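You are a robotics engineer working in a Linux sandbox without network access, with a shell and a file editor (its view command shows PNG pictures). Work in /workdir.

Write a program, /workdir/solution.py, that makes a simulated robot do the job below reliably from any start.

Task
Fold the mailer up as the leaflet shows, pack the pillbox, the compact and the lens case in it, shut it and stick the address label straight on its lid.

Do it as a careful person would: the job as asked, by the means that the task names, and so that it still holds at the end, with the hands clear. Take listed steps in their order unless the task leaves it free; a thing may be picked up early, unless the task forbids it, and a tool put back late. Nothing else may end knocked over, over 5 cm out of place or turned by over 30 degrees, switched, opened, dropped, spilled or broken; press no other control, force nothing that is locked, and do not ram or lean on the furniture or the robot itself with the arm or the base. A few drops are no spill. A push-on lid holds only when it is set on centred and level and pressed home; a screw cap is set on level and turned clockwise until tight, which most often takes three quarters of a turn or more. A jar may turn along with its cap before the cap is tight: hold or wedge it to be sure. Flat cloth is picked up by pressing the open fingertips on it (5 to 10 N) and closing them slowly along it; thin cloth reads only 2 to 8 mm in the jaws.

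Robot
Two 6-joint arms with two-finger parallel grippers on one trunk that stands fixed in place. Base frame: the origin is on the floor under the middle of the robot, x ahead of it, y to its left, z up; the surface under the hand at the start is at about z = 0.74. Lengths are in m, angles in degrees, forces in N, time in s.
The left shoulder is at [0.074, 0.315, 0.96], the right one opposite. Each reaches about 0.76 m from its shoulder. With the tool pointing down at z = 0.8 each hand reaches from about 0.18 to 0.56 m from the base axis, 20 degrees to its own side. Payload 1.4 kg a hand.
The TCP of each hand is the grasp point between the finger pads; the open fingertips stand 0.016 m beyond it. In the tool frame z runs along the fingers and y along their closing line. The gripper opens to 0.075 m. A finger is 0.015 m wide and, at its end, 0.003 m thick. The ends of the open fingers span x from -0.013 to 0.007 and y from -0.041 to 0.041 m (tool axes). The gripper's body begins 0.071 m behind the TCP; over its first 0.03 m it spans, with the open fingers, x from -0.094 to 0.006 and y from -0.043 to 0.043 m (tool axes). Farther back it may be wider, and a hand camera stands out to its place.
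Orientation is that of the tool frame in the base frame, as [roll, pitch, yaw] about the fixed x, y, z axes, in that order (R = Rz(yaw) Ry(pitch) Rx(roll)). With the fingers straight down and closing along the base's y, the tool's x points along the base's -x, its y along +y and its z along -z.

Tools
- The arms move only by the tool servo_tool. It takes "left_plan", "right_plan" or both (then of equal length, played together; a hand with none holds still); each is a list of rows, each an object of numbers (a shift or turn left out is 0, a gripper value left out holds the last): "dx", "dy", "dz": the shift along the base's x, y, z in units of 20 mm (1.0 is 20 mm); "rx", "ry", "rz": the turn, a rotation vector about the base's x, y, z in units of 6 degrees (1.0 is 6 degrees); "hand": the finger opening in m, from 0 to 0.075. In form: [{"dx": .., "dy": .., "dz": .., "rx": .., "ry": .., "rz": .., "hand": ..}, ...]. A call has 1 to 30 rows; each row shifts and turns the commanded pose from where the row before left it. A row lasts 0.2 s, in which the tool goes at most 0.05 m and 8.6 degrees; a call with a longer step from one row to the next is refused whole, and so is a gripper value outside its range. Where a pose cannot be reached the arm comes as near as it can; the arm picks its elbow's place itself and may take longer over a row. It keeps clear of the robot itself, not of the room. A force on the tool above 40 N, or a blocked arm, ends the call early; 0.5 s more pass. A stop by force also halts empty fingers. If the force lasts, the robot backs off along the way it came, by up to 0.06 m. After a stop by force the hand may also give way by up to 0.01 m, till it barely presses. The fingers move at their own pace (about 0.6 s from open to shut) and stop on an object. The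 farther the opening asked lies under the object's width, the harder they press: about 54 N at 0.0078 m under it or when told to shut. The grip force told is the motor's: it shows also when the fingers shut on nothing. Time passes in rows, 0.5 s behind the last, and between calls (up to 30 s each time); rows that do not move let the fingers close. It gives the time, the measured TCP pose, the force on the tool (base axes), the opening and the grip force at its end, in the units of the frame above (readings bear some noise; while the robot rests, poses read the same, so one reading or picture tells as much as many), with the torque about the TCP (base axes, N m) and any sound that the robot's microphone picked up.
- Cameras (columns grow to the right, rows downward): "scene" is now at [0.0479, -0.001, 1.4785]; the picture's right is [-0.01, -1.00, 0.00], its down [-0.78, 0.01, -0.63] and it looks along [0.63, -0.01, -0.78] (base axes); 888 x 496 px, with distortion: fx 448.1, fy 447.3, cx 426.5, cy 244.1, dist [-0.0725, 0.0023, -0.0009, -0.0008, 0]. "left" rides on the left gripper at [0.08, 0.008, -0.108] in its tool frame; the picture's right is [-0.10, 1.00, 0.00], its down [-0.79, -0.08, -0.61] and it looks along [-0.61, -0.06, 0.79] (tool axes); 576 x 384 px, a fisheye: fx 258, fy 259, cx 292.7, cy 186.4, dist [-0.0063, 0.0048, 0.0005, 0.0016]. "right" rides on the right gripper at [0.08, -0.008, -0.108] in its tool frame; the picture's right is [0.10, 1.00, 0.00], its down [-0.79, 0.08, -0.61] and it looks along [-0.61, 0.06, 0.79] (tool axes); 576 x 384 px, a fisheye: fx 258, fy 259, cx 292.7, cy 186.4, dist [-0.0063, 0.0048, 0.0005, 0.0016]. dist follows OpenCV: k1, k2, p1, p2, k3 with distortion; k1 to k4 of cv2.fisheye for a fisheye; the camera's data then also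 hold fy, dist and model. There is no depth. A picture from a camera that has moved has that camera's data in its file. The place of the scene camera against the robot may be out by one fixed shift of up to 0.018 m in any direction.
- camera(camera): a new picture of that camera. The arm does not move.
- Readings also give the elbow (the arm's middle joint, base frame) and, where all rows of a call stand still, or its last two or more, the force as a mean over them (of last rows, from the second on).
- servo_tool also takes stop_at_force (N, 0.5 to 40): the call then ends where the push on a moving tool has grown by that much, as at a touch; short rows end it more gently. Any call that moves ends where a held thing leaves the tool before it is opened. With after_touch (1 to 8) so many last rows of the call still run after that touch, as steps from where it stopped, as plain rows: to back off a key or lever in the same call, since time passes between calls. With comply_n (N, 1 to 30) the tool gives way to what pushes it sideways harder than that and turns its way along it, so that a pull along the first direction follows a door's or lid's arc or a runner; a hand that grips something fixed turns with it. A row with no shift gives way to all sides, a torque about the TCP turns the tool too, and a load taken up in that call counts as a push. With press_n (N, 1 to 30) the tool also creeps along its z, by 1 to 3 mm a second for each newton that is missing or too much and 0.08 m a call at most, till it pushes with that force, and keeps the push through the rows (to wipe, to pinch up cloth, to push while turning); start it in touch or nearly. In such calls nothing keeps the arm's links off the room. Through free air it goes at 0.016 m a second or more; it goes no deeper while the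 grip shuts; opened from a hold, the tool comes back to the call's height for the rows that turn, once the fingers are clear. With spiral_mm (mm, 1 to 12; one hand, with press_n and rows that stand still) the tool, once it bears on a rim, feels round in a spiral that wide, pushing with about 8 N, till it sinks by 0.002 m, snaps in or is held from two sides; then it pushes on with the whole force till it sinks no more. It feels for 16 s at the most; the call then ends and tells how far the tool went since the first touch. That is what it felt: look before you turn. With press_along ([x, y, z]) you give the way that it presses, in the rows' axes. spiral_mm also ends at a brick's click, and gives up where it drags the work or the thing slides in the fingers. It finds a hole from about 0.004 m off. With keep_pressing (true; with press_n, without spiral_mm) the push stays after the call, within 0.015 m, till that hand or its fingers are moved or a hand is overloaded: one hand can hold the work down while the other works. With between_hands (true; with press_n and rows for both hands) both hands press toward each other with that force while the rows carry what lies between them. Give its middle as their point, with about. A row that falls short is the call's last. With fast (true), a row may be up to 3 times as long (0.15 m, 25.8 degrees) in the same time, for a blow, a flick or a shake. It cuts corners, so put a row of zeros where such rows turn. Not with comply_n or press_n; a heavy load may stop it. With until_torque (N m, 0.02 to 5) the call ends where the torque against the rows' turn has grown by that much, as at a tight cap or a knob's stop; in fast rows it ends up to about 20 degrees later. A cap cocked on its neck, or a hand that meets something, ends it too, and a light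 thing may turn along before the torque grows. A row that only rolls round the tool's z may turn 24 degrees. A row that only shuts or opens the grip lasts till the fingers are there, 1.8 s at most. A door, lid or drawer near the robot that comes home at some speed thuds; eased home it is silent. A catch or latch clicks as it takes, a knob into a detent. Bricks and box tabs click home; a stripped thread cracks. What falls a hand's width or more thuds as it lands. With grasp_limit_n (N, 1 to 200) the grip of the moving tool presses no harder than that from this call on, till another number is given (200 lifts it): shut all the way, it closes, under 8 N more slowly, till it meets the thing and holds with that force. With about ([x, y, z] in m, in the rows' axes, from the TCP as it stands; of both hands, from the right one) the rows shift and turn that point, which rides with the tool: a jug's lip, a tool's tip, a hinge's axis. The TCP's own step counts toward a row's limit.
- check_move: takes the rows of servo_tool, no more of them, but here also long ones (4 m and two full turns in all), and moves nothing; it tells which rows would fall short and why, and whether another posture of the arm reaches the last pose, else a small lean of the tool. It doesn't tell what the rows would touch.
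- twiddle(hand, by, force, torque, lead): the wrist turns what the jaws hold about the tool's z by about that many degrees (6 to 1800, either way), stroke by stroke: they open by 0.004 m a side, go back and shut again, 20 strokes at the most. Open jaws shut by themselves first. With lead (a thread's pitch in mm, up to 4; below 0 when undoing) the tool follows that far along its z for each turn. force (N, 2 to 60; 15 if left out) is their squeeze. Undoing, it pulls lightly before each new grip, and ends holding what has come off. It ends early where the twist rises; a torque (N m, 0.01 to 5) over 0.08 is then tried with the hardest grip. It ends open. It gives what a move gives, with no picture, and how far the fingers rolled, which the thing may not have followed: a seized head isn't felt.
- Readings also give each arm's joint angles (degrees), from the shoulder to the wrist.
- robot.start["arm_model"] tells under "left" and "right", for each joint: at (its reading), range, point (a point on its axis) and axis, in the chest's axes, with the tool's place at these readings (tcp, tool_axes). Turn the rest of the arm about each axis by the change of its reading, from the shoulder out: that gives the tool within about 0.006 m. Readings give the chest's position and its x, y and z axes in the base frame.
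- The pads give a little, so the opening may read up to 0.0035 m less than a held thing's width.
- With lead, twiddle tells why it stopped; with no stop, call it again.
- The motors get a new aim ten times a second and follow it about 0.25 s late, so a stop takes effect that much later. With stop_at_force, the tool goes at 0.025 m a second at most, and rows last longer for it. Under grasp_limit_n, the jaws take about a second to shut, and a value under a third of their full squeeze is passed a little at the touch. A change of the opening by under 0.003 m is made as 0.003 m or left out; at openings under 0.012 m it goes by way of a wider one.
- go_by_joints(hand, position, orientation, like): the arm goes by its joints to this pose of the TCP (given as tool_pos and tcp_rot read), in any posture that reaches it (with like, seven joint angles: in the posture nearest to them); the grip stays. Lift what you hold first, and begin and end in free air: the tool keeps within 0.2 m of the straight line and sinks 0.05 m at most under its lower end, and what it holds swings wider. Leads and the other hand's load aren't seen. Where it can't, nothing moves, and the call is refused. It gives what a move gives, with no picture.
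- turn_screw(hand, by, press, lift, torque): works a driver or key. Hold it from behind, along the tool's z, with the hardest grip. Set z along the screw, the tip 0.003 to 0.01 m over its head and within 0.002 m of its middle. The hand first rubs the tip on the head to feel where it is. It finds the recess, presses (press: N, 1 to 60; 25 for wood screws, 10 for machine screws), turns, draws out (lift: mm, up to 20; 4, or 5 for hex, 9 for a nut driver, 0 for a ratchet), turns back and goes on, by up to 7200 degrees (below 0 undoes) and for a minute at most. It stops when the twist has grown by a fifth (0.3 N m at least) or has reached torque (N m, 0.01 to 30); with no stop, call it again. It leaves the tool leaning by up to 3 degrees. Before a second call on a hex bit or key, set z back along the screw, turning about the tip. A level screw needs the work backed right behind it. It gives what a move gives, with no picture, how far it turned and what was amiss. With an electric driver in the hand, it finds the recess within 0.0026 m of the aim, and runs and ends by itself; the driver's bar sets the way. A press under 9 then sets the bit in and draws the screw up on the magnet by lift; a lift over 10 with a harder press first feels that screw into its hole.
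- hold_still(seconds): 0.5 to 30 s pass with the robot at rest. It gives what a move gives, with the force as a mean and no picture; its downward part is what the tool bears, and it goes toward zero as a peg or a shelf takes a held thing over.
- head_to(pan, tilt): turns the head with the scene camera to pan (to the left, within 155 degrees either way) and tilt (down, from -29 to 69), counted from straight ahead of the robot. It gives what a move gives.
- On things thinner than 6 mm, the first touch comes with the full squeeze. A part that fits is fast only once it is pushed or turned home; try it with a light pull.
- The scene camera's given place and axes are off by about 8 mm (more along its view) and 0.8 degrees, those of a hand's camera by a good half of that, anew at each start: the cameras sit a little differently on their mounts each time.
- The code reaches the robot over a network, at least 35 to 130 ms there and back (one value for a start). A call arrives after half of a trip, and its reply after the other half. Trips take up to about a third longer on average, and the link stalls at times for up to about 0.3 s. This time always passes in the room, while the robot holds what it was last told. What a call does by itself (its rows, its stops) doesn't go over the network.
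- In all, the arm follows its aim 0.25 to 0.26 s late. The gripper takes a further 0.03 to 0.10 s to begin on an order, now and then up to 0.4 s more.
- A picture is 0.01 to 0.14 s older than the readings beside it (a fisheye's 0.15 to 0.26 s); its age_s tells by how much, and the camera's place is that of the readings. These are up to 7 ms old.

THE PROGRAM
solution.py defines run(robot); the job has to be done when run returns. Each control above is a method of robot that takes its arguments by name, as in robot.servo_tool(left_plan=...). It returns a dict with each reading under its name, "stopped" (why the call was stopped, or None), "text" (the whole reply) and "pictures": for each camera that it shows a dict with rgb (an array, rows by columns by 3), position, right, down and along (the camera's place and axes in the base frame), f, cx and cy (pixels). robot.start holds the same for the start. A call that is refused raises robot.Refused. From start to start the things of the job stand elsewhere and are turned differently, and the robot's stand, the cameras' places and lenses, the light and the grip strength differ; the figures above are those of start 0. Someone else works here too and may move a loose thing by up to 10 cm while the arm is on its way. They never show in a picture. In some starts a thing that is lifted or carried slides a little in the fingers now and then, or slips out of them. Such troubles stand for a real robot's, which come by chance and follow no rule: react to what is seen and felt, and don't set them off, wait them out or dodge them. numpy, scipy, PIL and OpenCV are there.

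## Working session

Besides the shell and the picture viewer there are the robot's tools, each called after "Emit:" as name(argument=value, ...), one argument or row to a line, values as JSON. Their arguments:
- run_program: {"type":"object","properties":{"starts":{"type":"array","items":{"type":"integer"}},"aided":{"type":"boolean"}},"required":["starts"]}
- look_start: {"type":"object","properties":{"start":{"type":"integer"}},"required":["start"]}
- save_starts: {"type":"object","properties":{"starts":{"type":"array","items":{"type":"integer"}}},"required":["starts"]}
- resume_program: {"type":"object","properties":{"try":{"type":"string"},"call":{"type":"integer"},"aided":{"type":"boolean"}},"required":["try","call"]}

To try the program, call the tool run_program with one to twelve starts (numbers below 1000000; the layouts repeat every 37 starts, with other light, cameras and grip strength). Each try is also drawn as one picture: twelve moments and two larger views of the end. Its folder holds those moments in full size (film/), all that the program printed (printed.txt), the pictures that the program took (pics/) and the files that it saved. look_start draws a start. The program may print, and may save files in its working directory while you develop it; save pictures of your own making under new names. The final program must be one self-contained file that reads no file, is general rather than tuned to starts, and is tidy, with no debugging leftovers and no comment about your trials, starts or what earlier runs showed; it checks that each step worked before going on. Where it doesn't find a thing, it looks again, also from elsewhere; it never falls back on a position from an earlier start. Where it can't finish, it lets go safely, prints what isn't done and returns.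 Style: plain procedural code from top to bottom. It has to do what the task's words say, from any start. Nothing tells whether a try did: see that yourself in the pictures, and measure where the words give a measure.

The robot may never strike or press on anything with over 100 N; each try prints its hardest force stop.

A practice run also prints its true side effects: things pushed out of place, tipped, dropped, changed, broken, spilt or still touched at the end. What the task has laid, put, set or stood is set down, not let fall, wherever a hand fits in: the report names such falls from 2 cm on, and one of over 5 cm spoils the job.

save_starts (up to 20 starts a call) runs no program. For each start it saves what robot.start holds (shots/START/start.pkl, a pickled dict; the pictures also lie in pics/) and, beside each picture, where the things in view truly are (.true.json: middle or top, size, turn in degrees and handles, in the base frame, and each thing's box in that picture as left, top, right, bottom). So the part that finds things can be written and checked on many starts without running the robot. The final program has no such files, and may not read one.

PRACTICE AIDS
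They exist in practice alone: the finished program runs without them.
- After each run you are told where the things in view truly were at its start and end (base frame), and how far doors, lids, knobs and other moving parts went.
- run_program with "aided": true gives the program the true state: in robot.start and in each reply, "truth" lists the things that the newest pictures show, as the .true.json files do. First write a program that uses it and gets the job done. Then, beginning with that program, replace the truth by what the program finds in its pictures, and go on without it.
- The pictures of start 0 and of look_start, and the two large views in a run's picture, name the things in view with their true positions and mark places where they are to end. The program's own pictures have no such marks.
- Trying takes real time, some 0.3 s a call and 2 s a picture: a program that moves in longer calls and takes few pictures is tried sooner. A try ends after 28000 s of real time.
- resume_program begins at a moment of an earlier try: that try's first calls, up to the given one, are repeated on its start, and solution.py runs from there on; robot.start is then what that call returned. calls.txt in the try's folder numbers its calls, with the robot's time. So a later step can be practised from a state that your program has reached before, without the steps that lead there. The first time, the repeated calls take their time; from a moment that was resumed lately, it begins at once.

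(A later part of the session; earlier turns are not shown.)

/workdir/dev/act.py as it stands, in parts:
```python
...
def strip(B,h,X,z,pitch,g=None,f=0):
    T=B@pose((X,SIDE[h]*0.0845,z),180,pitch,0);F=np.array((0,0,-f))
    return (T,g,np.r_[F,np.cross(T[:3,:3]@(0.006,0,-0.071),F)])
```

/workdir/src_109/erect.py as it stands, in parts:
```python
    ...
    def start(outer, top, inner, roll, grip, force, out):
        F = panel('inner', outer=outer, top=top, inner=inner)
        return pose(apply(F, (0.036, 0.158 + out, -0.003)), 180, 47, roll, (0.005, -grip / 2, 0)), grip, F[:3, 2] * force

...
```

Emit:
run_program(
  starts=[1123,1130,1124],
  aided=true,
)

```text
start 1123: the program ran to its end; ended at 964 s after 518 calls; force stops 0; side effects: none; picture: runs/111_start1123/film.png
truly, at the start (base frame, m): mailer middle [0.473, 0.079, 0.741], turned -87.0 degrees; pillbox middle [0.57, 0.447, 0.759], turned -88.0 degrees; mailer inside top [0.477, 0.079, 0.743], turned -87.0 degrees; compact middle [0.49, 0.444, 0.758], turned -88.0 degrees; lens case middle [0.41, 0.44, 0.758], turned -88.0 degrees; address label middle [0.503, -0.288, 0.815], turned -89.0 degrees; mailer right front ear middle [0.393, -0.035, 0.741], turned to -0.0 degrees (shut 90.0, open 0.0); mailer front wall middle [0.385, 0.074, 0.741], turned to 0.0 degrees (shut 90.0, open 0.0); mailer right outer wall middle [0.48, -0.041, 0.741], turned to -0.0 degrees (shut 90.0, open 0.0); mailer right wall top middle [0.482, -0.075, 0.741], turned to 0.0 degrees (shut 90.0, open 0.0); mailer right inner wall middle [0.483, -0.11, 0.741], turned to 0.0 degrees (shut 90.0, open 0.0); mailer left front ear middle [0.38, 0.184, 0.741], turned to -0.0 degrees (shut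 90.0, open 0.0); mailer right back ear middle [0.566, -0.026, 0.741], turned to 0.0 degrees (shut 90.0, open 0.0); mailer left outer wall middle [0.466, 0.199, 0.741], turned to -0.0 degrees (shut 90.0, open 0.0); mailer back wall middle [0.561, 0.084, 0.741], turned to -0.0 degrees (shut 90.0, open 0.0); mailer left wall top middle [0.464, 0.234, 0.741], turned to 0.0 degrees (shut 90.0, open 0.0)
truly, at the end (base frame, m): mailer middle [0.43, 0.063, 0.741], turned -92.0 degrees; pillbox middle [0.459, 0.067, 0.752], turned 89.0 degrees; mailer inside top [0.434, 0.063, 0.743], turned -92.0 degrees; compact middle [0.414, 0.096, 0.751], turned -73.0 degrees; lens case middle [0.416, 0.035, 0.751], turned 89.0 degrees; address label middle [0.503, -0.288, 0.815], turned -89.0 degrees; mailer left lid wing middle [0.494, 0.161, 0.86], turned to -0.7 degrees (shut 90.0, open 0.0); lost property board middle [0.485, 0.444, 0.745], turned -88.0 degrees; mailer left wall top middle [0.433, 0.148, 0.805], turned to 87.3 degrees (shut 90.0, open 0.0); label feeder middle [0.541, -0.287, 0.777], turned -89.0 degrees; mailer left outer wall middle [0.433, 0.152, 0.773], turned to 89.6 degrees (shut 90.0, open 0.0); mailer left inner wall middle [0.433, 0.145, 0.774], turned to 92.0 degrees (shut 90.0, open 0.0); mailer tuck flap middle [0.494, 0.061, 0.942], turned to -1.5 degrees (shut 90.0, open 0.0); mailer lid middle [0.49, 0.061, 0.859], turned to -1.4 degrees (shut 90.0, open 0.0); mailer front wall middle [0.374, 0.065, 0.773], turned to 89.4 degrees (shut 90.0, open 0.0); mailer right lid wing middle [0.487, -0.039, 0.86], turned to -0.7 degrees (shut 90.0, open 0.0)
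truly, parts that move: mailer right front ear turns from 90 (shut) to 0 (open) degrees: -0 at the start, -75.1 to 170.9 on the way, 89.5 at the end; mailer front wall turns from 90 (shut) to 0 (open) degrees: 0 at the start, -43.6 to 160.1 on the way, 89.4 at the end; mailer right outer wall turns from 90 (shut) to 0 (open) degrees: -0 at the start, -2.9 to 90.4 on the way, 89.6 at the end; mailer right wall top turns from 90 (shut) to 0 (open) degrees: 0 at the start, -0.1 to 88.7 on the way, 86.2 at the end; mailer right inner wall turns from 90 (shut) to 0 (open) degrees: 0 at the start, -0.1 to 132.9 on the way, 93.1 at the end; mailer left front ear turns from 90 (shut) to 0 (open) degrees: -0 at the start, -75.1 to 172 on the way, 89.5 at the end; mailer right back ear turns from 90 (shut) to 0 (open) degrees: 0 at the start, -0.2 to 161.2 on the way, 89.5 at the end; mailer left outer wall turns from 90 (shut) to 0 (open) degrees: -0 at the start, -2.9 to 90.5 on the way, 89.6 at the end

start 1130: the program ran to its end; ended at 1013 s after 552 calls; force stops 0; side effects: none; picture: runs/111_start1130/film.png
truly, at the start (base frame, m): mailer middle [0.412, -0.087, 0.741], turned -113.0 degrees; pillbox middle [0.512, 0.292, 0.759], turned 29.0 degrees; mailer inside top [0.416, -0.089, 0.743], turned -113.0 degrees; compact middle [0.551, 0.222, 0.758], turned 29.0 degrees; lens case middle [0.59, 0.152, 0.758], turned 29.0 degrees; address label middle [0.385, -0.491, 0.815], turned -109.0 degrees; mailer right front ear middle [0.289, -0.155, 0.741], turned to -0.0 degrees (shut 90.0, open 0.0); mailer front wall middle [0.331, -0.053, 0.741], turned to 0.0 degrees (shut 90.0, open 0.0); mailer right outer wall middle [0.365, -0.198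, 0.741], turned to -0.0 degrees (shut 90.0, open 0.0); mailer left front ear middle [0.375, 0.048, 0.741], turned to -0.0 degrees (shut 90.0, open 0.0); mailer right wall top middle [0.352, -0.23, 0.741], turned to 0.0 degrees (shut 90.0, open 0.0); mailer right inner wall middle [0.339, -0.261, 0.741], turned to 0.0 degrees (shut 90.0, open 0.0); mailer right back ear middle [0.449, -0.222, 0.741], turned to 0.0 degrees (shut 90.0, open 0.0); mailer back wall middle [0.493, -0.121, 0.741], turned to -0.0 degrees (shut 90.0, open 0.0); mailer left wall top middle [0.472, 0.056, 0.741], turned to 0.0 degrees (shut 90.0, open 0.0); mailer left inner wall middle [0.485, 0.087, 0.741], turned to 0.0 degrees (shut 90.0, open 0.0)
truly, at the end (base frame, m): mailer middle [0.441, -0.062, 0.741], turned -91.0 degrees; pillbox middle [0.479, -0.075, 0.752], turned -91.0 degrees; mailer inside top [0.445, -0.062, 0.743], turned -91.0 degrees; compact middle [0.436, -0.031, 0.751], turned 41.0 degrees; lens case middle [0.427, -0.09, 0.751], turned -91.0 degrees; address label middle [0.385, -0.491, 0.815], turned -109.0 degrees; label feeder middle [0.421, -0.504, 0.777], turned -109.0 degrees; mailer right lid wing middle [0.497, -0.164, 0.86], turned to 0.0 degrees (shut 90.0, open 0.0); mailer right wall top middle [0.439, -0.147, 0.805], turned to 86.7 degrees (shut 90.0, open 0.0); mailer right outer wall middle [0.439, -0.151, 0.773], turned to 89.6 degrees (shut 90.0, open 0.0); mailer right inner wall middle [0.439, -0.144, 0.774], turned to 92.6 degrees (shut 90.0, open 0.0); mailer tuck flap middle [0.502, -0.063, 0.942], turned to 0.1 degrees (shut 90.0, open 0.0); lost property board middle [0.554, 0.218, 0.745], turned 29.0 degrees; mailer lid middle [0.5, -0.063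, 0.859], turned to -1.4 degrees (shut 90.0, open 0.0); mailer front wall middle [0.384, -0.061, 0.773], turned to 89.4 degrees (shut 90.0, open 0.0); mailer left lid wing middle [0.502, 0.037, 0.86], turned to -0.2 degrees (shut 90.0, open 0.0)
truly, parts that move: mailer right front ear turns from 90 (shut) to 0 (open) degrees: -0 at the start, -75.4 to 164.5 on the way, 89.5 at the end; mailer front wall turns from 90 (shut) to 0 (open) degrees: 0 at the start, -40.2 to 160.2 on the way, 89.4 at the end; mailer right outer wall turns from 90 (shut) to 0 (open) degrees: -0 at the start, -1.1 to 90.4 on the way, 89.6 at the end; mailer left front ear turns from 90 (shut) to 0 (open) degrees: -0 at the start, -75.4 to 163.8 on the way, 89.5 at the end; mailer right wall top turns from 90 (shut) to 0 (open) degrees: 0 at the start, -0.1 to 89.1 on the way, 86.7 at the end; mailer right inner wall turns from 90 (shut) to 0 (open) degrees: 0 at the start, -0.1 to 130.8 on the way, 92.6 at the end; mailer right back ear turns from 90 (shut) to 0 (open) degrees: 0 at the start, -0.1 to 162.4 on the way, 89.5 at the end; mailer back wall turns from 90 (shut) to 0 (open) degrees: -0 at the start, -0 to 112.4 on the way, 89.5 at the end

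start 1124: the program ran to its end; ended at 953 s after 513 calls; force stops 0; side effects: none; picture: runs/111_start1124/film.png
truly, at the start (base frame, m): mailer middle [0.374, 0.048, 0.741], turned -74.0 degrees; pillbox middle [0.591, 0.427, 0.759], turned -45.0 degrees; mailer inside top [0.377, 0.05, 0.743], turned -74.0 degrees; compact middle [0.535, 0.37, 0.758], turned -45.0 degrees; lens case middle [0.478, 0.314, 0.758], turned -45.0 degrees; address label middle [0.403, -0.327, 0.815], turned -97.0 degrees; mailer front wall middle [0.289, 0.025, 0.741], turned to 0.0 degrees (shut 90.0, open 0.0); mailer right front ear middle [0.32, -0.081, 0.741], turned to -0.0 degrees (shut 90.0, open 0.0); mailer right outer wall middle [0.406, -0.067, 0.741], turned to -0.0 degrees (shut 90.0, open 0.0); mailer right wall top middle [0.415, -0.101, 0.741], turned to 0.0 degrees (shut 90.0, open 0.0); mailer left front ear middle [0.26, 0.131, 0.741], turned to -0.0 degrees (shut 90.0, open 0.0); mailer right inner wall middle [0.425, -0.134, 0.741], turned to 0.0 degrees (shut 90.0, open 0.0); mailer left outer wall middle [0.341, 0.164, 0.741], turned to -0.0 degrees (shut 90.0, open 0.0); mailer right back ear middle [0.487, -0.034, 0.741], turned to 0.0 degrees (shut 90.0, open 0.0); mailer back wall middle [0.458, 0.072, 0.741], turned to -0.0 degrees (shut 90.0, open 0.0); mailer left wall top middle [0.332, 0.198, 0.741], turned to 0.0 degrees (shut 90.0, open 0.0)
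truly, at the end (base frame, m): mailer middle [0.41, 0.018, 0.741], turned -90.0 degrees; pillbox middle [0.447, 0.013, 0.752], turned -92.0 degrees; mailer inside top [0.414, 0.018, 0.743], turned -90.0 degrees; compact middle [0.401, 0.045, 0.751], turned -30.0 degrees; lens case middle [0.396, -0.017, 0.751], turned -89.0 degrees; address label middle [0.403, -0.327, 0.815], turned -97.0 degrees; label feeder middle [0.441, -0.331, 0.777], turned -97.0 degrees; mailer left lid wing middle [0.469, 0.118, 0.86], turned to -0.7 degrees (shut 90.0, open 0.0); lost property board middle [0.531, 0.367, 0.745], turned -45.0 degrees; mailer left wall top middle [0.41, 0.103, 0.805], turned to 87.8 degrees (shut 90.0, open 0.0); mailer left outer wall middle [0.41, 0.106, 0.773], turned to 89.6 degrees (shut 90.0, open 0.0); mailer left inner wall middle [0.41, 0.099, 0.774], turned to 91.6 degrees (shut 90.0, open 0.0); mailer right lid wing middle [0.469, -0.082, 0.86], turned to 0.0 degrees (shut 90.0, open 0.0); mailer tuck flap middle [0.471, 0.018, 0.942], turned to 0.0 degrees (shut 90.0, open 0.0); mailer right wall top middle [0.41, -0.067, 0.805], turned to 85.8 degrees (shut 90.0, open 0.0); mailer right front ear middle [0.379, -0.067, 0.772], turned to 89.5 degrees (shut 90.0, open 0.0)
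truly, parts that move: mailer front wall turns from 90 (shut) to 0 (open) degrees: 0 at the start, -37.4 to 160.8 on the way, 89.4 at the end; mailer right front ear turns from 90 (shut) to 0 (open) degrees: -0 at the start, -77.5 to 162.7 on the way, 89.5 at the end; mailer right outer wall turns from 90 (shut) to 0 (open) degrees: -0 at the start, -1.4 to 90.4 on the way, 89.6 at the end; mailer right wall top turns from 90 (shut) to 0 (open) degrees: 0 at the start, -0.1 to 87.9 on the way, 85.8 at the end; mailer left front ear turns from 90 (shut) to 0 (open) degrees: -0 at the start, -77.5 to 167.1 on the way, 89.5 at the end; mailer right inner wall turns from 90 (shut) to 0 (open) degrees: 0 at the start, -0.1 to 137.1 on the way, 93.6 at the end; mailer left outer wall turns from 90 (shut) to 0 (open) degrees: -0 at the start, -1.1 to 90.5 on the way, 89.6 at the end; mailer right back ear turns from 90 (shut) to 0 (open) degrees: 0 at the start, 0 to 161.7 on the way, 89.5 at the end
```

```bash
cd /workdir && sed -n 118,226p runs/110_start1123/calls.txt | awk '{printf "%s/%s/%s  ", $1,$2,substr($4,1,3)}'; echo; head -70 runs/111_start1123/log.txt | cut -c1-190; python3 - <<'E'
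from PIL import Image, ImageDraw
import json
d='runs/110_start1123/pics/'
ns=['135','144','149','181','187','201','209','214','228']
W=Image.new('RGB',(3*560,3*360))
for i,n in enumerate(ns):
    im=Image.open(d+n+'_scene.png').crop((170,100,730,460))
    ImageDraw.Draw(im).text((4,4),n,fill=(255,255,0))
    W.paste(im,((i%3)*560,(i//3)*360))
W.save('/tmp/b.png')
E
```

```text
118/209.9/ser  119/212.6/ser  120/212.7/cam  121/214.4/ser  122/215.6/ser  123/216.6/ser  124/217.6/ser  125/217.7/cam  126/222.7/ser  127/223.7/ser  128/224.7/ser  129/225.7/ser  130/226.7/ser  131/228.5/ser  132/232.9/ser  133/234.9/ser  134/236.4/ser  135/238.7/ser  136/239.7/ser  137/240.7/ser  138/241.7/ser  139/242.7/ser  140/244.7/ser  141/246.3/ser  142/247.9/ser  143/249.5/ser  144/251.1/ser  145/252.6/ser  146/253.6/ser  147/254.6/ser  148/259.2/hol  149/262.0/ser  150/263.6/ser  151/267.4/ser  152/269.8/ser  153/272.9/ser  154/273.0/cam  155/274.1/cam  156/275.6/ser  157/277.4/ser  158/278.4/ser  159/279.4/ser  160/279.5/cam  161/281.4/ser  162/282.8/ser  163/283.6/ser  164/284.9/ser  165/285.8/go_  166/286.9/ser  167/288.1/ser  168/289.5/ser  169/290.3/ser  170/292.5/ser  171/293.3/go_  172/296.9/ser  173/297.0/cam  174/302.8/ser  175/303.8/ser  176/304.8/ser  177/305.8/ser  178/306.8/ser  179/309.4/ser  180/312.1/ser  181/312.2/cam  182/313.9/ser  183/315.9/ser  184/316.9/ser  185/317.9/ser  186/318.0/cam  187/319.9/ser  188/321.3/ser  189/322.1/ser  190/323.5/ser  191/324.3/go_  192/325.3/ser  193/326.5/ser  194/327.9/ser  195/328.7/ser  196/330.9/ser  197/331.7/go_  198/336.1/ser  199/336.2/cam  200/342.5/ser  201/343.5/ser  202/344.5/ser  203/345.5/ser  204/348.1/ser  205/348.1/cam  206/350.0/ser  207/351.4/ser  208/352.2/ser  209/353.6/ser  210/354.4/go_  211/355.4/ser  212/356.6/ser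  213/358.0/ser  214/358.8/ser  215/361.0/ser  216/361.8/go_  217/365.4/ser  218/365.4/cam  219/371.3/ser  220/372.3/ser  221/373.3/ser  222/375.9/ser  223/378.1/ser  224/378.2/cam  225/380.0/ser  226/381.6/ser  
1/1 ===== finding the blank 20:28:46
4/5   pic 0 scene  | box 473 79 3 tilt 0
4/5 blank 435 [468.1  85.4 733. ] 3.7179398111142716
52/82 blank 435 [468.2  85.4 732.9] 3.7153848784801187
52/82 calibrated [259, 219, 275, 291, 230, 226, 283, 238, 278, 289, 269, 256, 193, 296] 0.89 [467.6  80.7 741.5] 3.2149772139456165
52/82 calibrated [260, 219, 273, 291, 229, 225, 283, 239, 277, 286, 268, 255, 193, 295] 0.89 [467.6  80.6 741.5] 3.2084028497340307
52/82 calibrated [259, 219, 271, 291, 230, 224, 282, 238, 277, 286, 268, 256, 192, 294] 0.89 [467.6  80.7 741.5] 3.2078767344887136
52/82 shift [-5.4  1.7  0. ] yaw 0.2
53/92 ===== finding the board and the feeder 20:30:09
54/92 spot board 2.16 [479. 448. 750.] -86 err [-0.6  2.3] 2
55/92 spot label 2.49 [ 496. -290.  815.] 1 err [-1.6 -3.7] 0
57/96 ===== laying the blank square 20:30:13
57/96 work place 0.060
61/103 >> 17 pressed left at [ 29.2 169.6   2. ] off [-0.8 -0.4 -0. ] rot [-0.1  0.2 -0.2] Fz 8.7 g 0.0 45.9 [None, None, None]
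62/106 >> 17 dragged right at [ -40. -191.    1.] off [-1.7 -2.2 -1. ] rot [-0.   0.5 -0.5] Fz 2.1 g 0.0 46.2 [None, None, None]
65/111   pic 18 scene  | box 422 59 1 tilt 0
65/111 look 18 q 0.64 err [-0.3 -0.7] 0
66/116 ===== raising the back wall 20:30:35
66/116 front hand ['0.33', '0.38']
68/120 look 19 q 0.60 err [-0.5 -1. ] 0
74/133 squeezed 0.0698 6.9
84/154 squeezed 0.0566 1.5
90/167 look 20 q 0.59 err [ 1.  -0.8] -0 front=31()
96/179 shut to 0.0066 6.7
97/182 clamped a flap 0.0027 58.2
98/182   pic 21 scene  | front=74
98/182 look 21 q 0.61 err [-1.9  0.1] -0
98/182 grasp -99.8 36.4 at 74.7 0.0027
98/182 turning place [350.  60.]
103/187   pic 22 scene  | box 360 60 0 tilt 1
103/187 look 22 q 0.66 err [-1.3 -0.2] -0
103/187 grasp -103.5 35.1 at 77.3 0.0027
128/239   pic 23 scene  | back=67 box 357 63 0 tilt 1
128/239 look 23 q 0.60 err [-3.3  0.8] -1 back=65(67)
129/239 look 24 q 0.60 err [-3.3  0.6] -1
129/239 grasp -101.9 37.7 at 78.3 0.0023
134/246   pic 25 scene  | box 426 59 0 tilt 1
134/246 look 25 q 0.50 err [ 0.1 -0.4] -0
134/246 grasp -102.7 36.4 at 78.2 0.0023
140/261   pic 26 scene  | box 422 57 0 tilt 0
140/261 look 26 q 0.53 err [0.1 0.1] -0 back=63() front=59()
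141/265 ===== raising the front wall 20:34:41
159/302   pic 27 scene  | lfe=-40 front=94
159/302 look 27 q 0.58 err [ 0.1 -0.4] 0 front=93(94) back=63() lfe=-42(-40) rfe=-40()
160/307 ===== lifting the right side 20:35:25
168/323 squeezed 0.0675 4.6
178/344 squeezed 0.062 -1.5
184/355   pic 28 scene  | ri=32 box 422 53 0 tilt 0
184/355 look 28 q 0.58 err [-0.6 -0.6] -0 ri=29(32)
192/373 squeezed 0.0577 0.3
198/384   pic 29 scene  | ri=41 box 422 49 -1 tilt 0
198/384 look 29 q 0.55 err [-0.6 -0.1] 0 ri=38(41)
199/387 ===== lifting the left side 20:36:38
205/401 squeezed 0.0694 4.8
215/419 squeezed 0.0566 -5.4
221/430   pic 30 scene  | li=30 box 423 52 0 tilt 0
221/430 look 30 q 0.55 err [-0.7 -0.3] 0 li=26(30)
229/447 squeezed 0.0624 2.4
235/459   pic 31 scene  | li=42 box 424 57 0 tilt 0
235/459 look 31 q 0.53 err [-1.2 -1. ] 0 li=40(42)
236/461 ===== folding the left ears in 20:37:49
246/479 >> 31 ear left at [ 69.7 127.6   8.1] off [-1.5  1.6 -3.5] rot [-0.2  0.5  0.5] Fz -5.1 g 0.0 46.5 [None, None, None]
247/480 >> 31 ear left at [ 53.  123.9  20.5] off [-1.7 -0.   2.7] rot [-0.8  0.5 -0.2] Fz -4.5 g 0.0 45.8 [None, None, None]
248/482 >> 31 ear left at [ 37.9 110.8  25.4] off [-1.3 -1.3  1.7] rot [-0.4  0.2 -0.2] Fz -4.1 g 0.0 45.5 [None, None, None]
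249/484 >> 31 ear left at [ 34.5 111.1  22.1] off [ 1.1 19.8 -5. ] rot [1.3 1.4 4.6] Fz -4.3 g 0.0 45.7 [None, None, None]
250/486 >> 31 ear left at [35.3 62.1 31.6] off [  0.7 -11.5   5.1] rot [-1.3 -1.  -2.8] Fz -3.7 g 0.0 45.4 [None, None, None]
251/487 >> 31 ear left at [39.8 58.6 22.9] off [-0.2 -4.7 -1. ] rot [-0.3 -0.3 -1.1] Fz 3.3 g 0.0 46.1 [None, None, None]
252/488 >> 31 ear left at [50.7 53.6 21.9] off [ 1.7 -1.3  2.5] rot [ 0.  -0.8  0.1] Fz 4.3 g 0.0 45.8 [None, None, None]
259/501 >> 31 ear left at [-64.6 124.9  11.3] off [-2.9  4.1 -2.7] rot [1.  0.8 0.6] Fz 3.6 g 0.0 45.5 [None, None, None]
260/503 >> 31 ear left at [-34.9 112.3  14.4] off [ 0.3 -2.3  1.4] rot [-0.8 -0.4 -0. ] Fz 3.3 g 0.0 45.8 [None, None, None]
```

View /tmp/b.png

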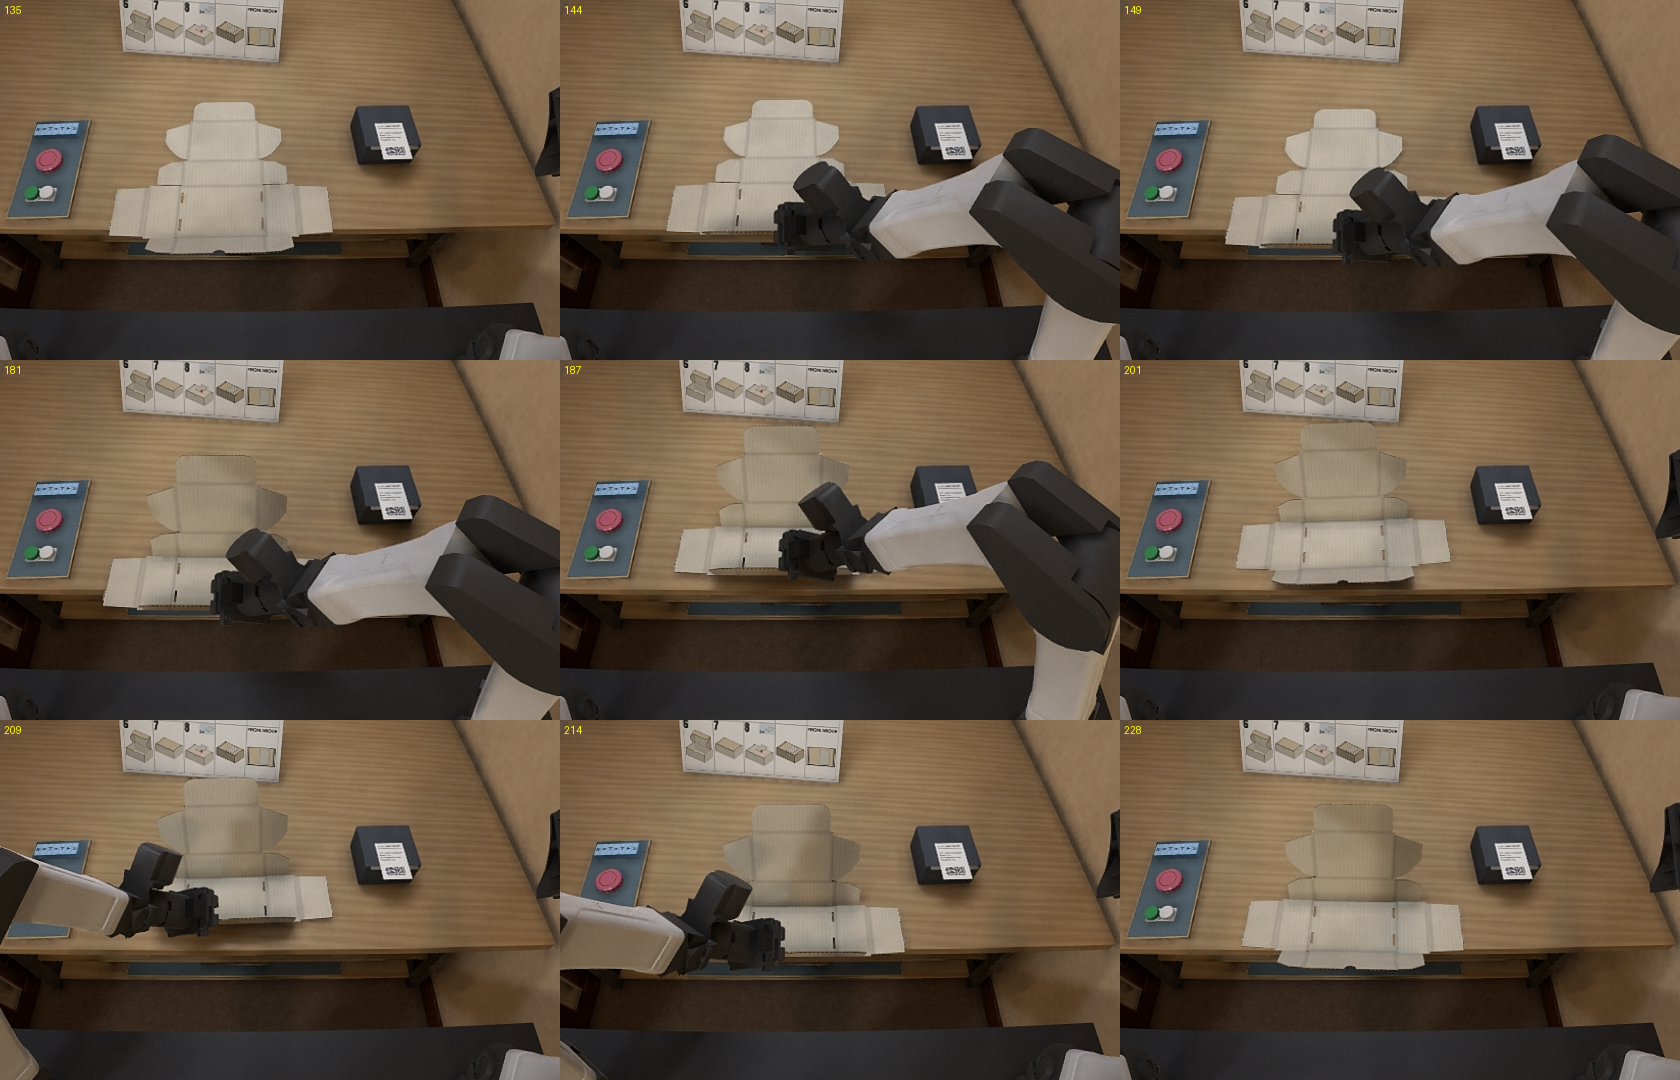

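```bash
cd /workdir && cat > solution.py <<'E'
def run(robot):
    print('\n'.join(l for l in robot.start['text'].split('\n') if l.strip() and not l.startswith(('chest','head')) and 'elbow' not in l and 'torque' not in l and 'joint angles' not in l))
    r = robot.camera(camera='scene')
    for t in r.get('truth', []):
        if t['name'] in ('mailer', 'mailer front wall', 'mailer back wall', 'lens case', 'compact', 'pillbox', 'label feeder'):
            print({k: v for k, v in t.items() if k in ('name', 'centre', 'yaw', 'tilt', 'now', 'size')})
    robot.camera(camera='left'); robot.camera(camera='right')
E
```

```text
(no output)
```

Emit:
resume_program(
  try="110_start1123",
  call=159,
  aided=true,
)

```text
start 1123: the program ran to its end; ended at 280 s after 3 calls; force stops 1, the hardest at 40 N; side effects: lp box front is still touched; picture: runs/112_start1123/film.png
truly, at the start (base frame, m): mailer middle [0.473, 0.079, 0.741], turned -87.0 degrees; pillbox middle [0.57, 0.447, 0.759], turned -88.0 degrees; mailer inside top [0.477, 0.079, 0.743], turned -87.0 degrees; compact middle [0.49, 0.444, 0.758], turned -88.0 degrees; lens case middle [0.41, 0.44, 0.758], turned -88.0 degrees; address label middle [0.503, -0.288, 0.815], turned -89.0 degrees; mailer right front ear middle [0.393, -0.035, 0.741], turned to -0.0 degrees (shut 90.0, open 0.0); mailer front wall middle [0.385, 0.074, 0.741], turned to 0.0 degrees (shut 90.0, open 0.0); mailer right outer wall middle [0.48, -0.041, 0.741], turned to -0.0 degrees (shut 90.0, open 0.0); mailer right wall top middle [0.482, -0.075, 0.741], turned to 0.0 degrees (shut 90.0, open 0.0); mailer right inner wall middle [0.483, -0.11, 0.741], turned to 0.0 degrees (shut 90.0,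 open 0.0); mailer left front ear middle [0.38, 0.184, 0.741], turned to -0.0 degrees (shut 90.0, open 0.0); mailer right back ear middle [0.566, -0.026, 0.741], turned to 0.0 degrees (shut 90.0, open 0.0); mailer left outer wall middle [0.466, 0.199, 0.741], turned to -0.0 degrees (shut 90.0, open 0.0); mailer back wall middle [0.561, 0.084, 0.741], turned to -0.0 degrees (shut 90.0, open 0.0); mailer left wall top middle [0.464, 0.234, 0.741], turned to 0.0 degrees (shut 90.0, open 0.0)
truly, at the end (base frame, m): mailer middle [0.427, 0.063, 0.744], turned -90.0 degrees; pillbox middle [0.57, 0.447, 0.759], turned -88.0 degrees; mailer inside top [0.431, 0.063, 0.745], turned -90.0 degrees; compact middle [0.49, 0.444, 0.758], turned -88.0 degrees; lens case middle [0.41, 0.44, 0.758], turned -88.0 degrees; address label middle [0.503, -0.288, 0.815], turned -89.0 degrees; mailer front wall middle [0.363, 0.063, 0.777], turned to 74.2 degrees (shut 90.0, open 0.0); mailer right front ear middle [0.364, -0.047, 0.776], turned to 0.0 degrees (shut 90.0, open 0.0); mailer right outer wall middle [0.427, -0.057, 0.744], turned to 0.6 degrees (shut 90.0, open 0.0); mailer right wall top middle [0.427, -0.092, 0.745], turned to -0.1 degrees (shut 90.0, open 0.0); mailer back wall middle [0.497, 0.063, 0.77], turned to 67.1 degrees (shut 90.0, open 0.0); mailer left front ear middle [0.363, 0.173, 0.776], turned to 0.0 degrees (shut 90.0, open 0.0); mailer right back ear middle [0.496, -0.047, 0.769], turned to 0.2 degrees (shut 90.0, open 0.0); mailer right inner wall middle [0.427, -0.126, 0.745], turned to 0.1 degrees (shut 90.0, open 0.0); mailer lid middle [0.534, 0.063, 0.848], turned to 0.2 degrees (shut 90.0, open 0.0); mailer left outer wall middle [0.427, 0.183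, 0.744], turned to 0.2 degrees (shut 90.0, open 0.0)
truly, parts that move: mailer right front ear turns from 90 (shut) to 0 (open) degrees: -0 at the start, -0 to -0 on the way, 0 at the end; mailer front wall turns from 90 (shut) to 0 (open) degrees: 0 at the start, -41.8 to 84.4 on the way, 74.2 at the end; mailer right outer wall turns from 90 (shut) to 0 (open) degrees: -0 at the start, -2.7 to 0.7 on the way, 0.6 at the end; mailer right wall top turns from 90 (shut) to 0 (open) degrees: 0 at the start, -0.1 to 0 on the way, -0.1 at the end; mailer right inner wall turns from 90 (shut) to 0 (open) degrees: 0 at the start, 0 to 0.1 on the way, 0.1 at the end; mailer left front ear turns from 90 (shut) to 0 (open) degrees: -0 at the start, -0 to -0 on the way, 0 at the end; mailer right back ear turns from 90 (shut) to 0 (open) degrees: 0 at the start, -0.2 to 0.4 on the way, 0.2 at the end; mailer left outer wall turns from 90 (shut) to 0 (open) degrees: -0 at the start, -2.7 to 2.4 on the way, 0.2 at the end
t: 279.4
left_tool_pos: [0.2967, 0.3969, 1.0546]
left_tcp_rot: [-178.1, 28.4, -178.4]
left_ft_force: [0.3, -0.5, -3.3]
left_gripper_width: 0.0
left_grip_force: 46.3
right_tool_pos: [0.3539, 0.0229, 0.8105]
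right_tcp_rot: [-165.0, 38.3, -81.6]
right_ft_force: [-0.2, 0.4, 5.2]
right_gripper_width: 0.0023
right_grip_force: 55.7
right joints allow a turn about the tool's z of: [160.0, -70.0]
stops so far: 1, the hardest at 40 N
{'name': 'mailer', 'centre': [0.427, 0.063, 0.744], 'size': [0.176, 0.113, 0.003], 'yaw': -90.0, 'tilt': 2}
{'name': 'pillbox', 'centre': [0.57, 0.447, 0.759], 'size': [0.098, 0.032, 0.018], 'yaw': -88.0, 'tilt': 0}
{'name': 'compact', 'centre': [0.49, 0.444, 0.758], 'size': [0.056, 0.056, 0.017], 'yaw': -88.0, 'tilt': 0}
{'name': 'lens case', 'centre': [0.41, 0.44, 0.758], 'size': [0.062, 0.03, 0.017], 'yaw': -88.0, 'tilt': 0}
{'name': 'mailer front wall', 'centre': [0.363, 0.063, 0.777], 'now': 74.2}
{'name': 'mailer back wall', 'centre': [0.497, 0.063, 0.77], 'now': 67.1}
```

Emit:
resume_program(
  try="110_start1123",
  call=251,
  aided=true,
)

```text
start 1123: the program ran to its end; ended at 424 s after 3 calls; force stops 3, the hardest at 40 N; side effects: lp box front is still touched; picture: runs/113_start1123/film.png
truly, at the start (base frame, m): mailer middle [0.473, 0.079, 0.741], turned -87.0 degrees; pillbox middle [0.57, 0.447, 0.759], turned -88.0 degrees; mailer inside top [0.477, 0.079, 0.743], turned -87.0 degrees; compact middle [0.49, 0.444, 0.758], turned -88.0 degrees; lens case middle [0.41, 0.44, 0.758], turned -88.0 degrees; address label middle [0.503, -0.288, 0.815], turned -89.0 degrees; mailer right front ear middle [0.393, -0.035, 0.741], turned to -0.0 degrees (shut 90.0, open 0.0); mailer front wall middle [0.385, 0.074, 0.741], turned to 0.0 degrees (shut 90.0, open 0.0); mailer right outer wall middle [0.48, -0.041, 0.741], turned to -0.0 degrees (shut 90.0, open 0.0); mailer right wall top middle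 [0.482, -0.075, 0.741], turned to 0.0 degrees (shut 90.0, open 0.0); mailer right inner wall middle [0.483, -0.11, 0.741], turned to 0.0 degrees (shut 90.0, open 0.0); mailer left front ear middle [0.38, 0.184, 0.741], turned to -0.0 degrees (shut 90.0, open 0.0); mailer right back ear middle [0.566, -0.026, 0.741], turned to 0.0 degrees (shut 90.0, open 0.0); mailer left outer wall middle [0.466, 0.199, 0.741], turned to -0.0 degrees (shut 90.0, open 0.0); mailer back wall middle [0.561, 0.084, 0.741], turned to -0.0 degrees (shut 90.0, open 0.0); mailer left wall top middle [0.464, 0.234, 0.741], turned to 0.0 degrees (shut 90.0, open 0.0)
truly, at the end (base frame, m): mailer middle [0.43, 0.045, 0.797], turned -90.0 degrees; pillbox middle [0.57, 0.447, 0.759], turned -88.0 degrees; mailer inside top [0.433, 0.045, 0.793], turned -90.0 degrees; compact middle [0.49, 0.444, 0.758], turned -88.0 degrees; lens case middle [0.41, 0.44, 0.758], turned -88.0 degrees; address label middle [0.503, -0.288, 0.815], turned -89.0 degrees; mailer front wall middle [0.419, 0.044, 0.882], turned to 23.6 degrees (shut 90.0, open 0.0); mailer right lid wing middle [0.563, -0.056, 0.742], turned to 1.3 degrees (shut 90.0, open 0.0); mailer left front ear middle [0.42, 0.154, 0.881], turned to 0.0 degrees (shut 90.0, open 0.0); mailer right back ear middle [0.475, -0.065, 0.742], turned to 0.2 degrees (shut 90.0, open 0.0); mailer lid middle [0.563, 0.044, 0.742], turned to 0.4 degrees (shut 90.0, open 0.0); mailer left outer wall middle [0.43, 0.165, 0.797], turned to -1.2 degrees (shut 90.0, open 0.0); mailer tuck flap middle [0.646, 0.044, 0.742], turned to 0.2 degrees (shut 90.0, open 0.0); mailer right front ear middle [0.419, -0.066, 0.88], turned to 0.0 degrees (shut 90.0,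 open 0.0); mailer left wall top middle [0.429, 0.199, 0.797], turned to -0.0 degrees (shut 90.0, open 0.0); mailer right outer wall middle [0.43, -0.075, 0.796], turned to 0.8 degrees (shut 90.0, open 0.0)
truly, parts that move: mailer right front ear turns from 90 (shut) to 0 (open) degrees: -0 at the start, -0 to -0 on the way, 0 at the end; mailer front wall turns from 90 (shut) to 0 (open) degrees: 0 at the start, -42 to 87.3 on the way, 23.6 at the end; mailer right outer wall turns from 90 (shut) to 0 (open) degrees: -0 at the start, -1.2 to 1.9 on the way, 0.8 at the end; mailer right wall top turns from 90 (shut) to 0 (open) degrees: 0 at the start, -0.1 to 0 on the way, -0.1 at the end; mailer right inner wall turns from 90 (shut) to 0 (open) degrees: 0 at the start, 0 to 0.1 on the way, 0.1 at the end; mailer left front ear turns from 90 (shut) to 0 (open) degrees: -0 at the start, -0 to -0 on the way, 0 at the end; mailer right back ear turns from 90 (shut) to 0 (open) degrees: 0 at the start, -0.1 to 1.1 on the way, 0.2 at the end; mailer left outer wall turns from 90 (shut) to 0 (open) degrees: -0 at the start, -1.2 to 0.3 on the way, -1.2 at the end
t: 423.9
left_tool_pos: [0.4227, 0.0868, 0.9162]
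left_tcp_rot: [-168.3, 40.3, 97.8]
left_ft_force: [0.0, 1.1, 0.1]
left_gripper_width: 0.0023
left_grip_force: 60.3
right_tool_pos: [0.59, -0.0743, 0.7873]
right_tcp_rot: [178.4, 41.1, -113.4]
right_ft_force: [-11.5, -2.9, 0.6]
right_gripper_width: 0.0
right_grip_force: 0.1
right joints allow a turn about the tool's z of: [160.0, -70.0]
stops so far: 4, the hardest at 40 N
stopped in row 3 (right hand): the force on the tool passed its limit at 40 N (the readings are from after the stop); the commanded pose is now the measured one
{'name': 'mailer', 'centre': [0.43, 0.045, 0.797], 'size': [0.176, 0.113, 0.003], 'yaw': -90.0, 'tilt': 74}
{'name': 'pillbox', 'centre': [0.57, 0.447, 0.759], 'size': [0.098, 0.032, 0.018], 'yaw': -88.0, 'tilt': 0}
{'name': 'compact', 'centre': [0.49, 0.444, 0.758], 'size': [0.056, 0.056, 0.017], 'yaw': -88.0, 'tilt': 0}
{'name': 'lens case', 'centre': [0.41, 0.44, 0.758], 'size': [0.062, 0.03, 0.017], 'yaw': -88.0, 'tilt': 0}
{'name': 'mailer front wall', 'centre': [0.419, 0.044, 0.882], 'now': 23.6}
```

```bash
cd /workdir && cp dev/final_106.py solution.py && cat src/kin.py | sed -n 1,200p | grep -n "def pose" -A14; grep -n "def arms_in" -B8 -A22 src/card.py; grep -n go_by runs/110_start1130/calls.txt; sed -n 440,570p runs/110_start1130/calls.txt | awk '{printf "%s/%s/%s  ", $1,$2,substr($4,1,3)}'; echo; ls runs/110_start1130/pics | grep png | tr '\n' ' '; for d in runs/110_*; do echo $d $(grep -c go_by $d/calls.txt) $(grep go_by $d/calls.txt | awk '{print $2}' | tr '\n' ' '); done
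```

```text
118:def pose(p, heading, pitch=0, roll=0, point=(0, 0, 0)):
119-    """A hand pose with its point at p. heading: where the camera's side faces; the wrist leans to that side by
120-    pitch and to the tool's +y by roll (degrees)."""
121-    R = rz(math.radians(heading)) @ rx(math.radians(180 + roll)) @ ry(-math.radians(pitch))
122-    return frame(R, np.asarray(p, float) - R @ point)
123-
124-
125-def planar(x, y, yaw=0):
126-    return frame(rz(math.radians(yaw)), (x, y, 0))
127-
128-
129-def yaw_of(T):
130-    return math.degrees(math.atan2(T[1, 0], T[0, 0]))
131-
132-
50-    for k, T in enumerate(F):
51-        a, b = (P + view * 0.004 - T[:3, 3]) @ T[:3, :3], (eye - T[:3, 3]) @ T[:3, :3]
52-        hit = a[:, :2] + (b[:2] - a[:, :2]) * (a[:, 2] / (a[:, 2] - b[2] + 1e-9))[:, None]
53-        i, j = np.clip(hit * 1000 + (150.5, 255.5), 0, 511).astype(int).T
54-        seen &= (a[:, 2] * b[2] > 0) | (CHART[i, j] != k) | (EDGE_PANEL == k) | (EDGE_PARENT == k)
55-    return P[seen], np.cross(out, face)[seen], cut[seen], EDGE_PANEL[seen]
56-
57-
58:def arms_in(pic, C):
59-    """Mask of the pixels that the arms may cover."""
60-    mask = np.zeros(pic['rgb'].shape[:2], np.uint8)
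61-    for hand in SIDE:
62-        L = links(hand, joints(hand))
63-        for k, low, high in ARM_BLOCKS:
64-            uv = project(pic, C, apply(L[k], list(itertools.product(*zip(low, high)))))
65-            cv2.fillConvexPoly(mask, cv2.convexHull(np.round(uv).astype(np.int32)), 1)
66-    return cv2.dilate(mask, np.ones((7, 7), np.uint8))
67-
68-
69-def edge_maps(pic, hidden):
70-    """For eight directions, how much each pixel looks like a step and like a dark line; 0 is no evidence."""
71-    level = cv2.GaussianBlur(np.log(pic['rgb'].astype(np.float32) + 10), (0, 0), 0.8)
72-    gy, gx = np.gradient(level, axis=(0, 1))
73-    grey = level.mean(2)
74-    xx, yy, xy = (cv2.Sobel(grey, -1, i, j, ksize=3) / 4 for i, j in ((2, 0), (0, 2), (1, 1)))
75-    maps = np.zeros((2, 8) + grey.shape, np.float32)
76-    for k in range(8):
77-        c, s = math.cos(k * math.pi / 8), math.sin(k * math.pi / 8)
78-        across, along = c * gx + s * gy, c * gy - s * gx
79-        step = np.maximum(np.abs(across).max(2) - 0.7 * np.abs(along).max(2), 0)
80-        line = np.maximum(c * c * xx + 2 * c * s * xy + s * s * yy, 0)
429:429 824.1 s go_by_joints
435:435 831.4 s go_by_joints
546:546 1001.6 s go_by_joints
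552:552 1009.1 s go_by_joints
440/837.0/cam  441/837.2/cam  442/841.7/ser  443/841.8/cam  444/843.4/ser  445/844.4/ser  446/845.4/ser  447/846.3/ser  448/847.3/ser  449/848.7/ser  450/851.3/ser  451/853.9/ser  452/856.7/ser  453/856.8/cam  454/861.6/ser  455/862.8/ser  456/863.7/ser  457/864.7/ser  458/865.7/ser  459/866.6/ser  460/868.0/ser  461/869.0/ser  462/870.2/ser  463/871.9/ser  464/875.1/ser  465/880.1/ser  466/883.1/ser  467/885.6/ser  468/885.7/cam  469/886.9/cam  470/888.1/ser  471/888.2/cam  472/889.2/cam  473/889.4/cam  474/894.1/ser  475/895.1/ser  476/896.0/ser  477/896.1/cam  478/897.6/ser  479/898.6/ser  480/899.6/ser  481/900.5/ser  482/901.5/ser  483/902.9/ser  484/905.2/ser  485/907.0/ser  486/909.4/ser  487/909.5/cam  488/913.5/ser  489/914.6/ser  490/915.6/ser  491/916.6/ser  492/917.6/ser  493/918.9/ser  494/919.9/ser  495/921.1/ser  496/922.9/ser  497/927.4/ser  498/930.2/ser  499/932.8/ser  500/932.8/cam  501/934.0/cam  502/935.0/ser  503/935.1/cam  504/936.1/cam  505/936.5/cam  506/941.7/ser  507/941.7/cam  508/943.3/ser  509/944.3/ser  510/945.3/ser  511/946.2/ser  512/947.2/ser  513/948.6/ser  514/950.5/ser  515/953.5/ser  516/957.3/ser  517/958.3/ser  518/959.2/ser  519/960.2/ser  520/961.2/ser  521/962.6/ser  522/963.5/ser  523/964.7/ser  524/966.5/ser  525/971.2/ser  526/971.3/cam  527/972.4/cam  528/972.8/cam  529/977.8/ser  530/977.8/cam  531/979.6/ser  532/980.6/ser  533/981.6/ser  534/982.6/ser  535/983.6/ser  536/985.0/ser  537/987.9/ser  538/990.3/ser  539/991.3/ser  540/991.4/cam  541/996.2/ser  542/997.3/ser  543/998.7/ser  544/999.5/ser  545/1000.9/ser  546/1001.6/go_  547/1002.8/ser  548/1004.0/ser  549/1005.4/ser  550/1006.1/ser  551/1008.3/ser  552/1009.1/go_  553/1012.7/ser  554/1012.7/cam  555/1014.5/ser  556/1014.6/cam  557/1015.8/cam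  558/1020.2/ser  559/1021.2/ser  560/1022.1/ser  561/1023.1/ser  562/1024.1/ser  563/1026.1/ser  564/1027.0/ser  565/1028.0/ser  566/1029.6/ser  567/1030.9/ser  568/1032.3/ser  569/1032.5/cam  570/1037.5/ser  
000_left.png 000_right.png 000_scene.png 003_scene.png 007_left.png 011_left.png 013_left.png 017_left.png 020_left.png 024_left.png 028_left.png 034_right.png 038_right.png 041_right.png 044_right.png 047_right.png 051_right.png 053_right.png 058_scene.png 059_scene.png 060_scene.png 072_scene.png 075_scene.png 102_scene.png 104_scene.png 119_scene.png 133_scene.png 138_scene.png 167_scene.png 168_scene.png 173_scene.png 180_scene.png 198_scene.png 224_scene.png 237_scene.png 263_scene.png 278_scene.png 316_scene.png 348_scene.png 356_scene.png 394_scene.png 403_scene.png 449_scene.png 451_scene.png 452_scene.png 453_scene.png 457_left.png 478_scene.png 480_scene.png 481_scene.png 482_scene.png 484_left.png 494_scene.png 509_scene.png 510_scene.png 512_scene.png 513_scene.png 514_scene.png 518_left.png 528_scene.png 541_scene.png 542_scene.png 544_scene.png 545_scene.png 546_scene.png 548_left.png 567_scene.png 568_scene.png 569_scene.png 571_left.png 581_scene.png 595_scene.png 597_scene.png 598_scene.png 610_scene.png 631_scene.png 641_scene.png 659_scene.png 668_scene.png 683_scene.png 710_scene.png 712_scene.png 717_right.png 725_right.png 726_scene.png 747_scene.png 748_scene.png 765_scene.png 766_scene.png runs/110_start1123 18 184.9 192.5 285.8 293.3 324.3 331.7 354.4 361.8 505.1 512.3 527.8 535.4 548.2 555.6 568.2 575.5 588.5 596.0
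runs/110_start1124 1 730.6
runs/110_start1126 0
runs/110_start1127 0
runs/110_start1129 0
runs/110_start1130 4 824.1 831.4 1001.6 1009.1
runs/110_start1132 0
runs/110_start1149 0
runs/110_start1158 0
runs/110_start1159 0
runs/110_start1162 0
runs/110_start1165 0
```

```bash
cd /workdir && grep -n "ARM_BLOCKS" -A4 src/card.py | head -12; python3 - <<'E'
from PIL import Image, ImageDraw
d='runs/110_start1130/pics/'
ns=['541_scene','546_scene','548_left','567_scene','569_scene','571_left','581_scene','595_scene','598_scene']
W=Image.new('RGB',(3*560,3*360))
for i,n in enumerate(ns):
    im=Image.open(d+n+'.png')
    im=im.crop((230,110,610,354)).resize((560,360)) if 'scene' in n else im.resize((540,360))
    ImageDraw.Draw(im).text((4,4),n,fill=(255,255,0))
    W.paste(im,((i%3)*560,(i//3)*360))
W.save('/tmp/b.png')
E
```

```text
30:ARM_BLOCKS = ((1, (-0.05, -0.055, -0.03), (0.05, 0.055, 0.3)), (2, (-0.11, -0.05, -0.04), (-0.01, 0.05, 0.28)),
31-              (3, (-0.095, -0.04, -0.035), (0.035, 0.04, 0.108)), (6, (-0.096, -0.05, -0.17), (0.008, 0.05, -0.06)),
32-              (6, (0, -0.022, -0.128), (0.1, 0.022, -0.093)), (6, (-0.06, -0.055, -0.06), (0.008, 0.055, -0.02)),
33-              (6, (-0.03, -0.045, -0.02), (0.008, 0.045, TIP)))
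34-
--
63:        for k, low, high in ARM_BLOCKS:
64-            uv = project(pic, C, apply(L[k], list(itertools.product(*zip(low, high)))))
65-            cv2.fillConvexPoly(mask, cv2.convexHull(np.round(uv).astype(np.int32)), 1)
66-    return cv2.dilate(mask, np.ones((7, 7), np.uint8))
67-
```

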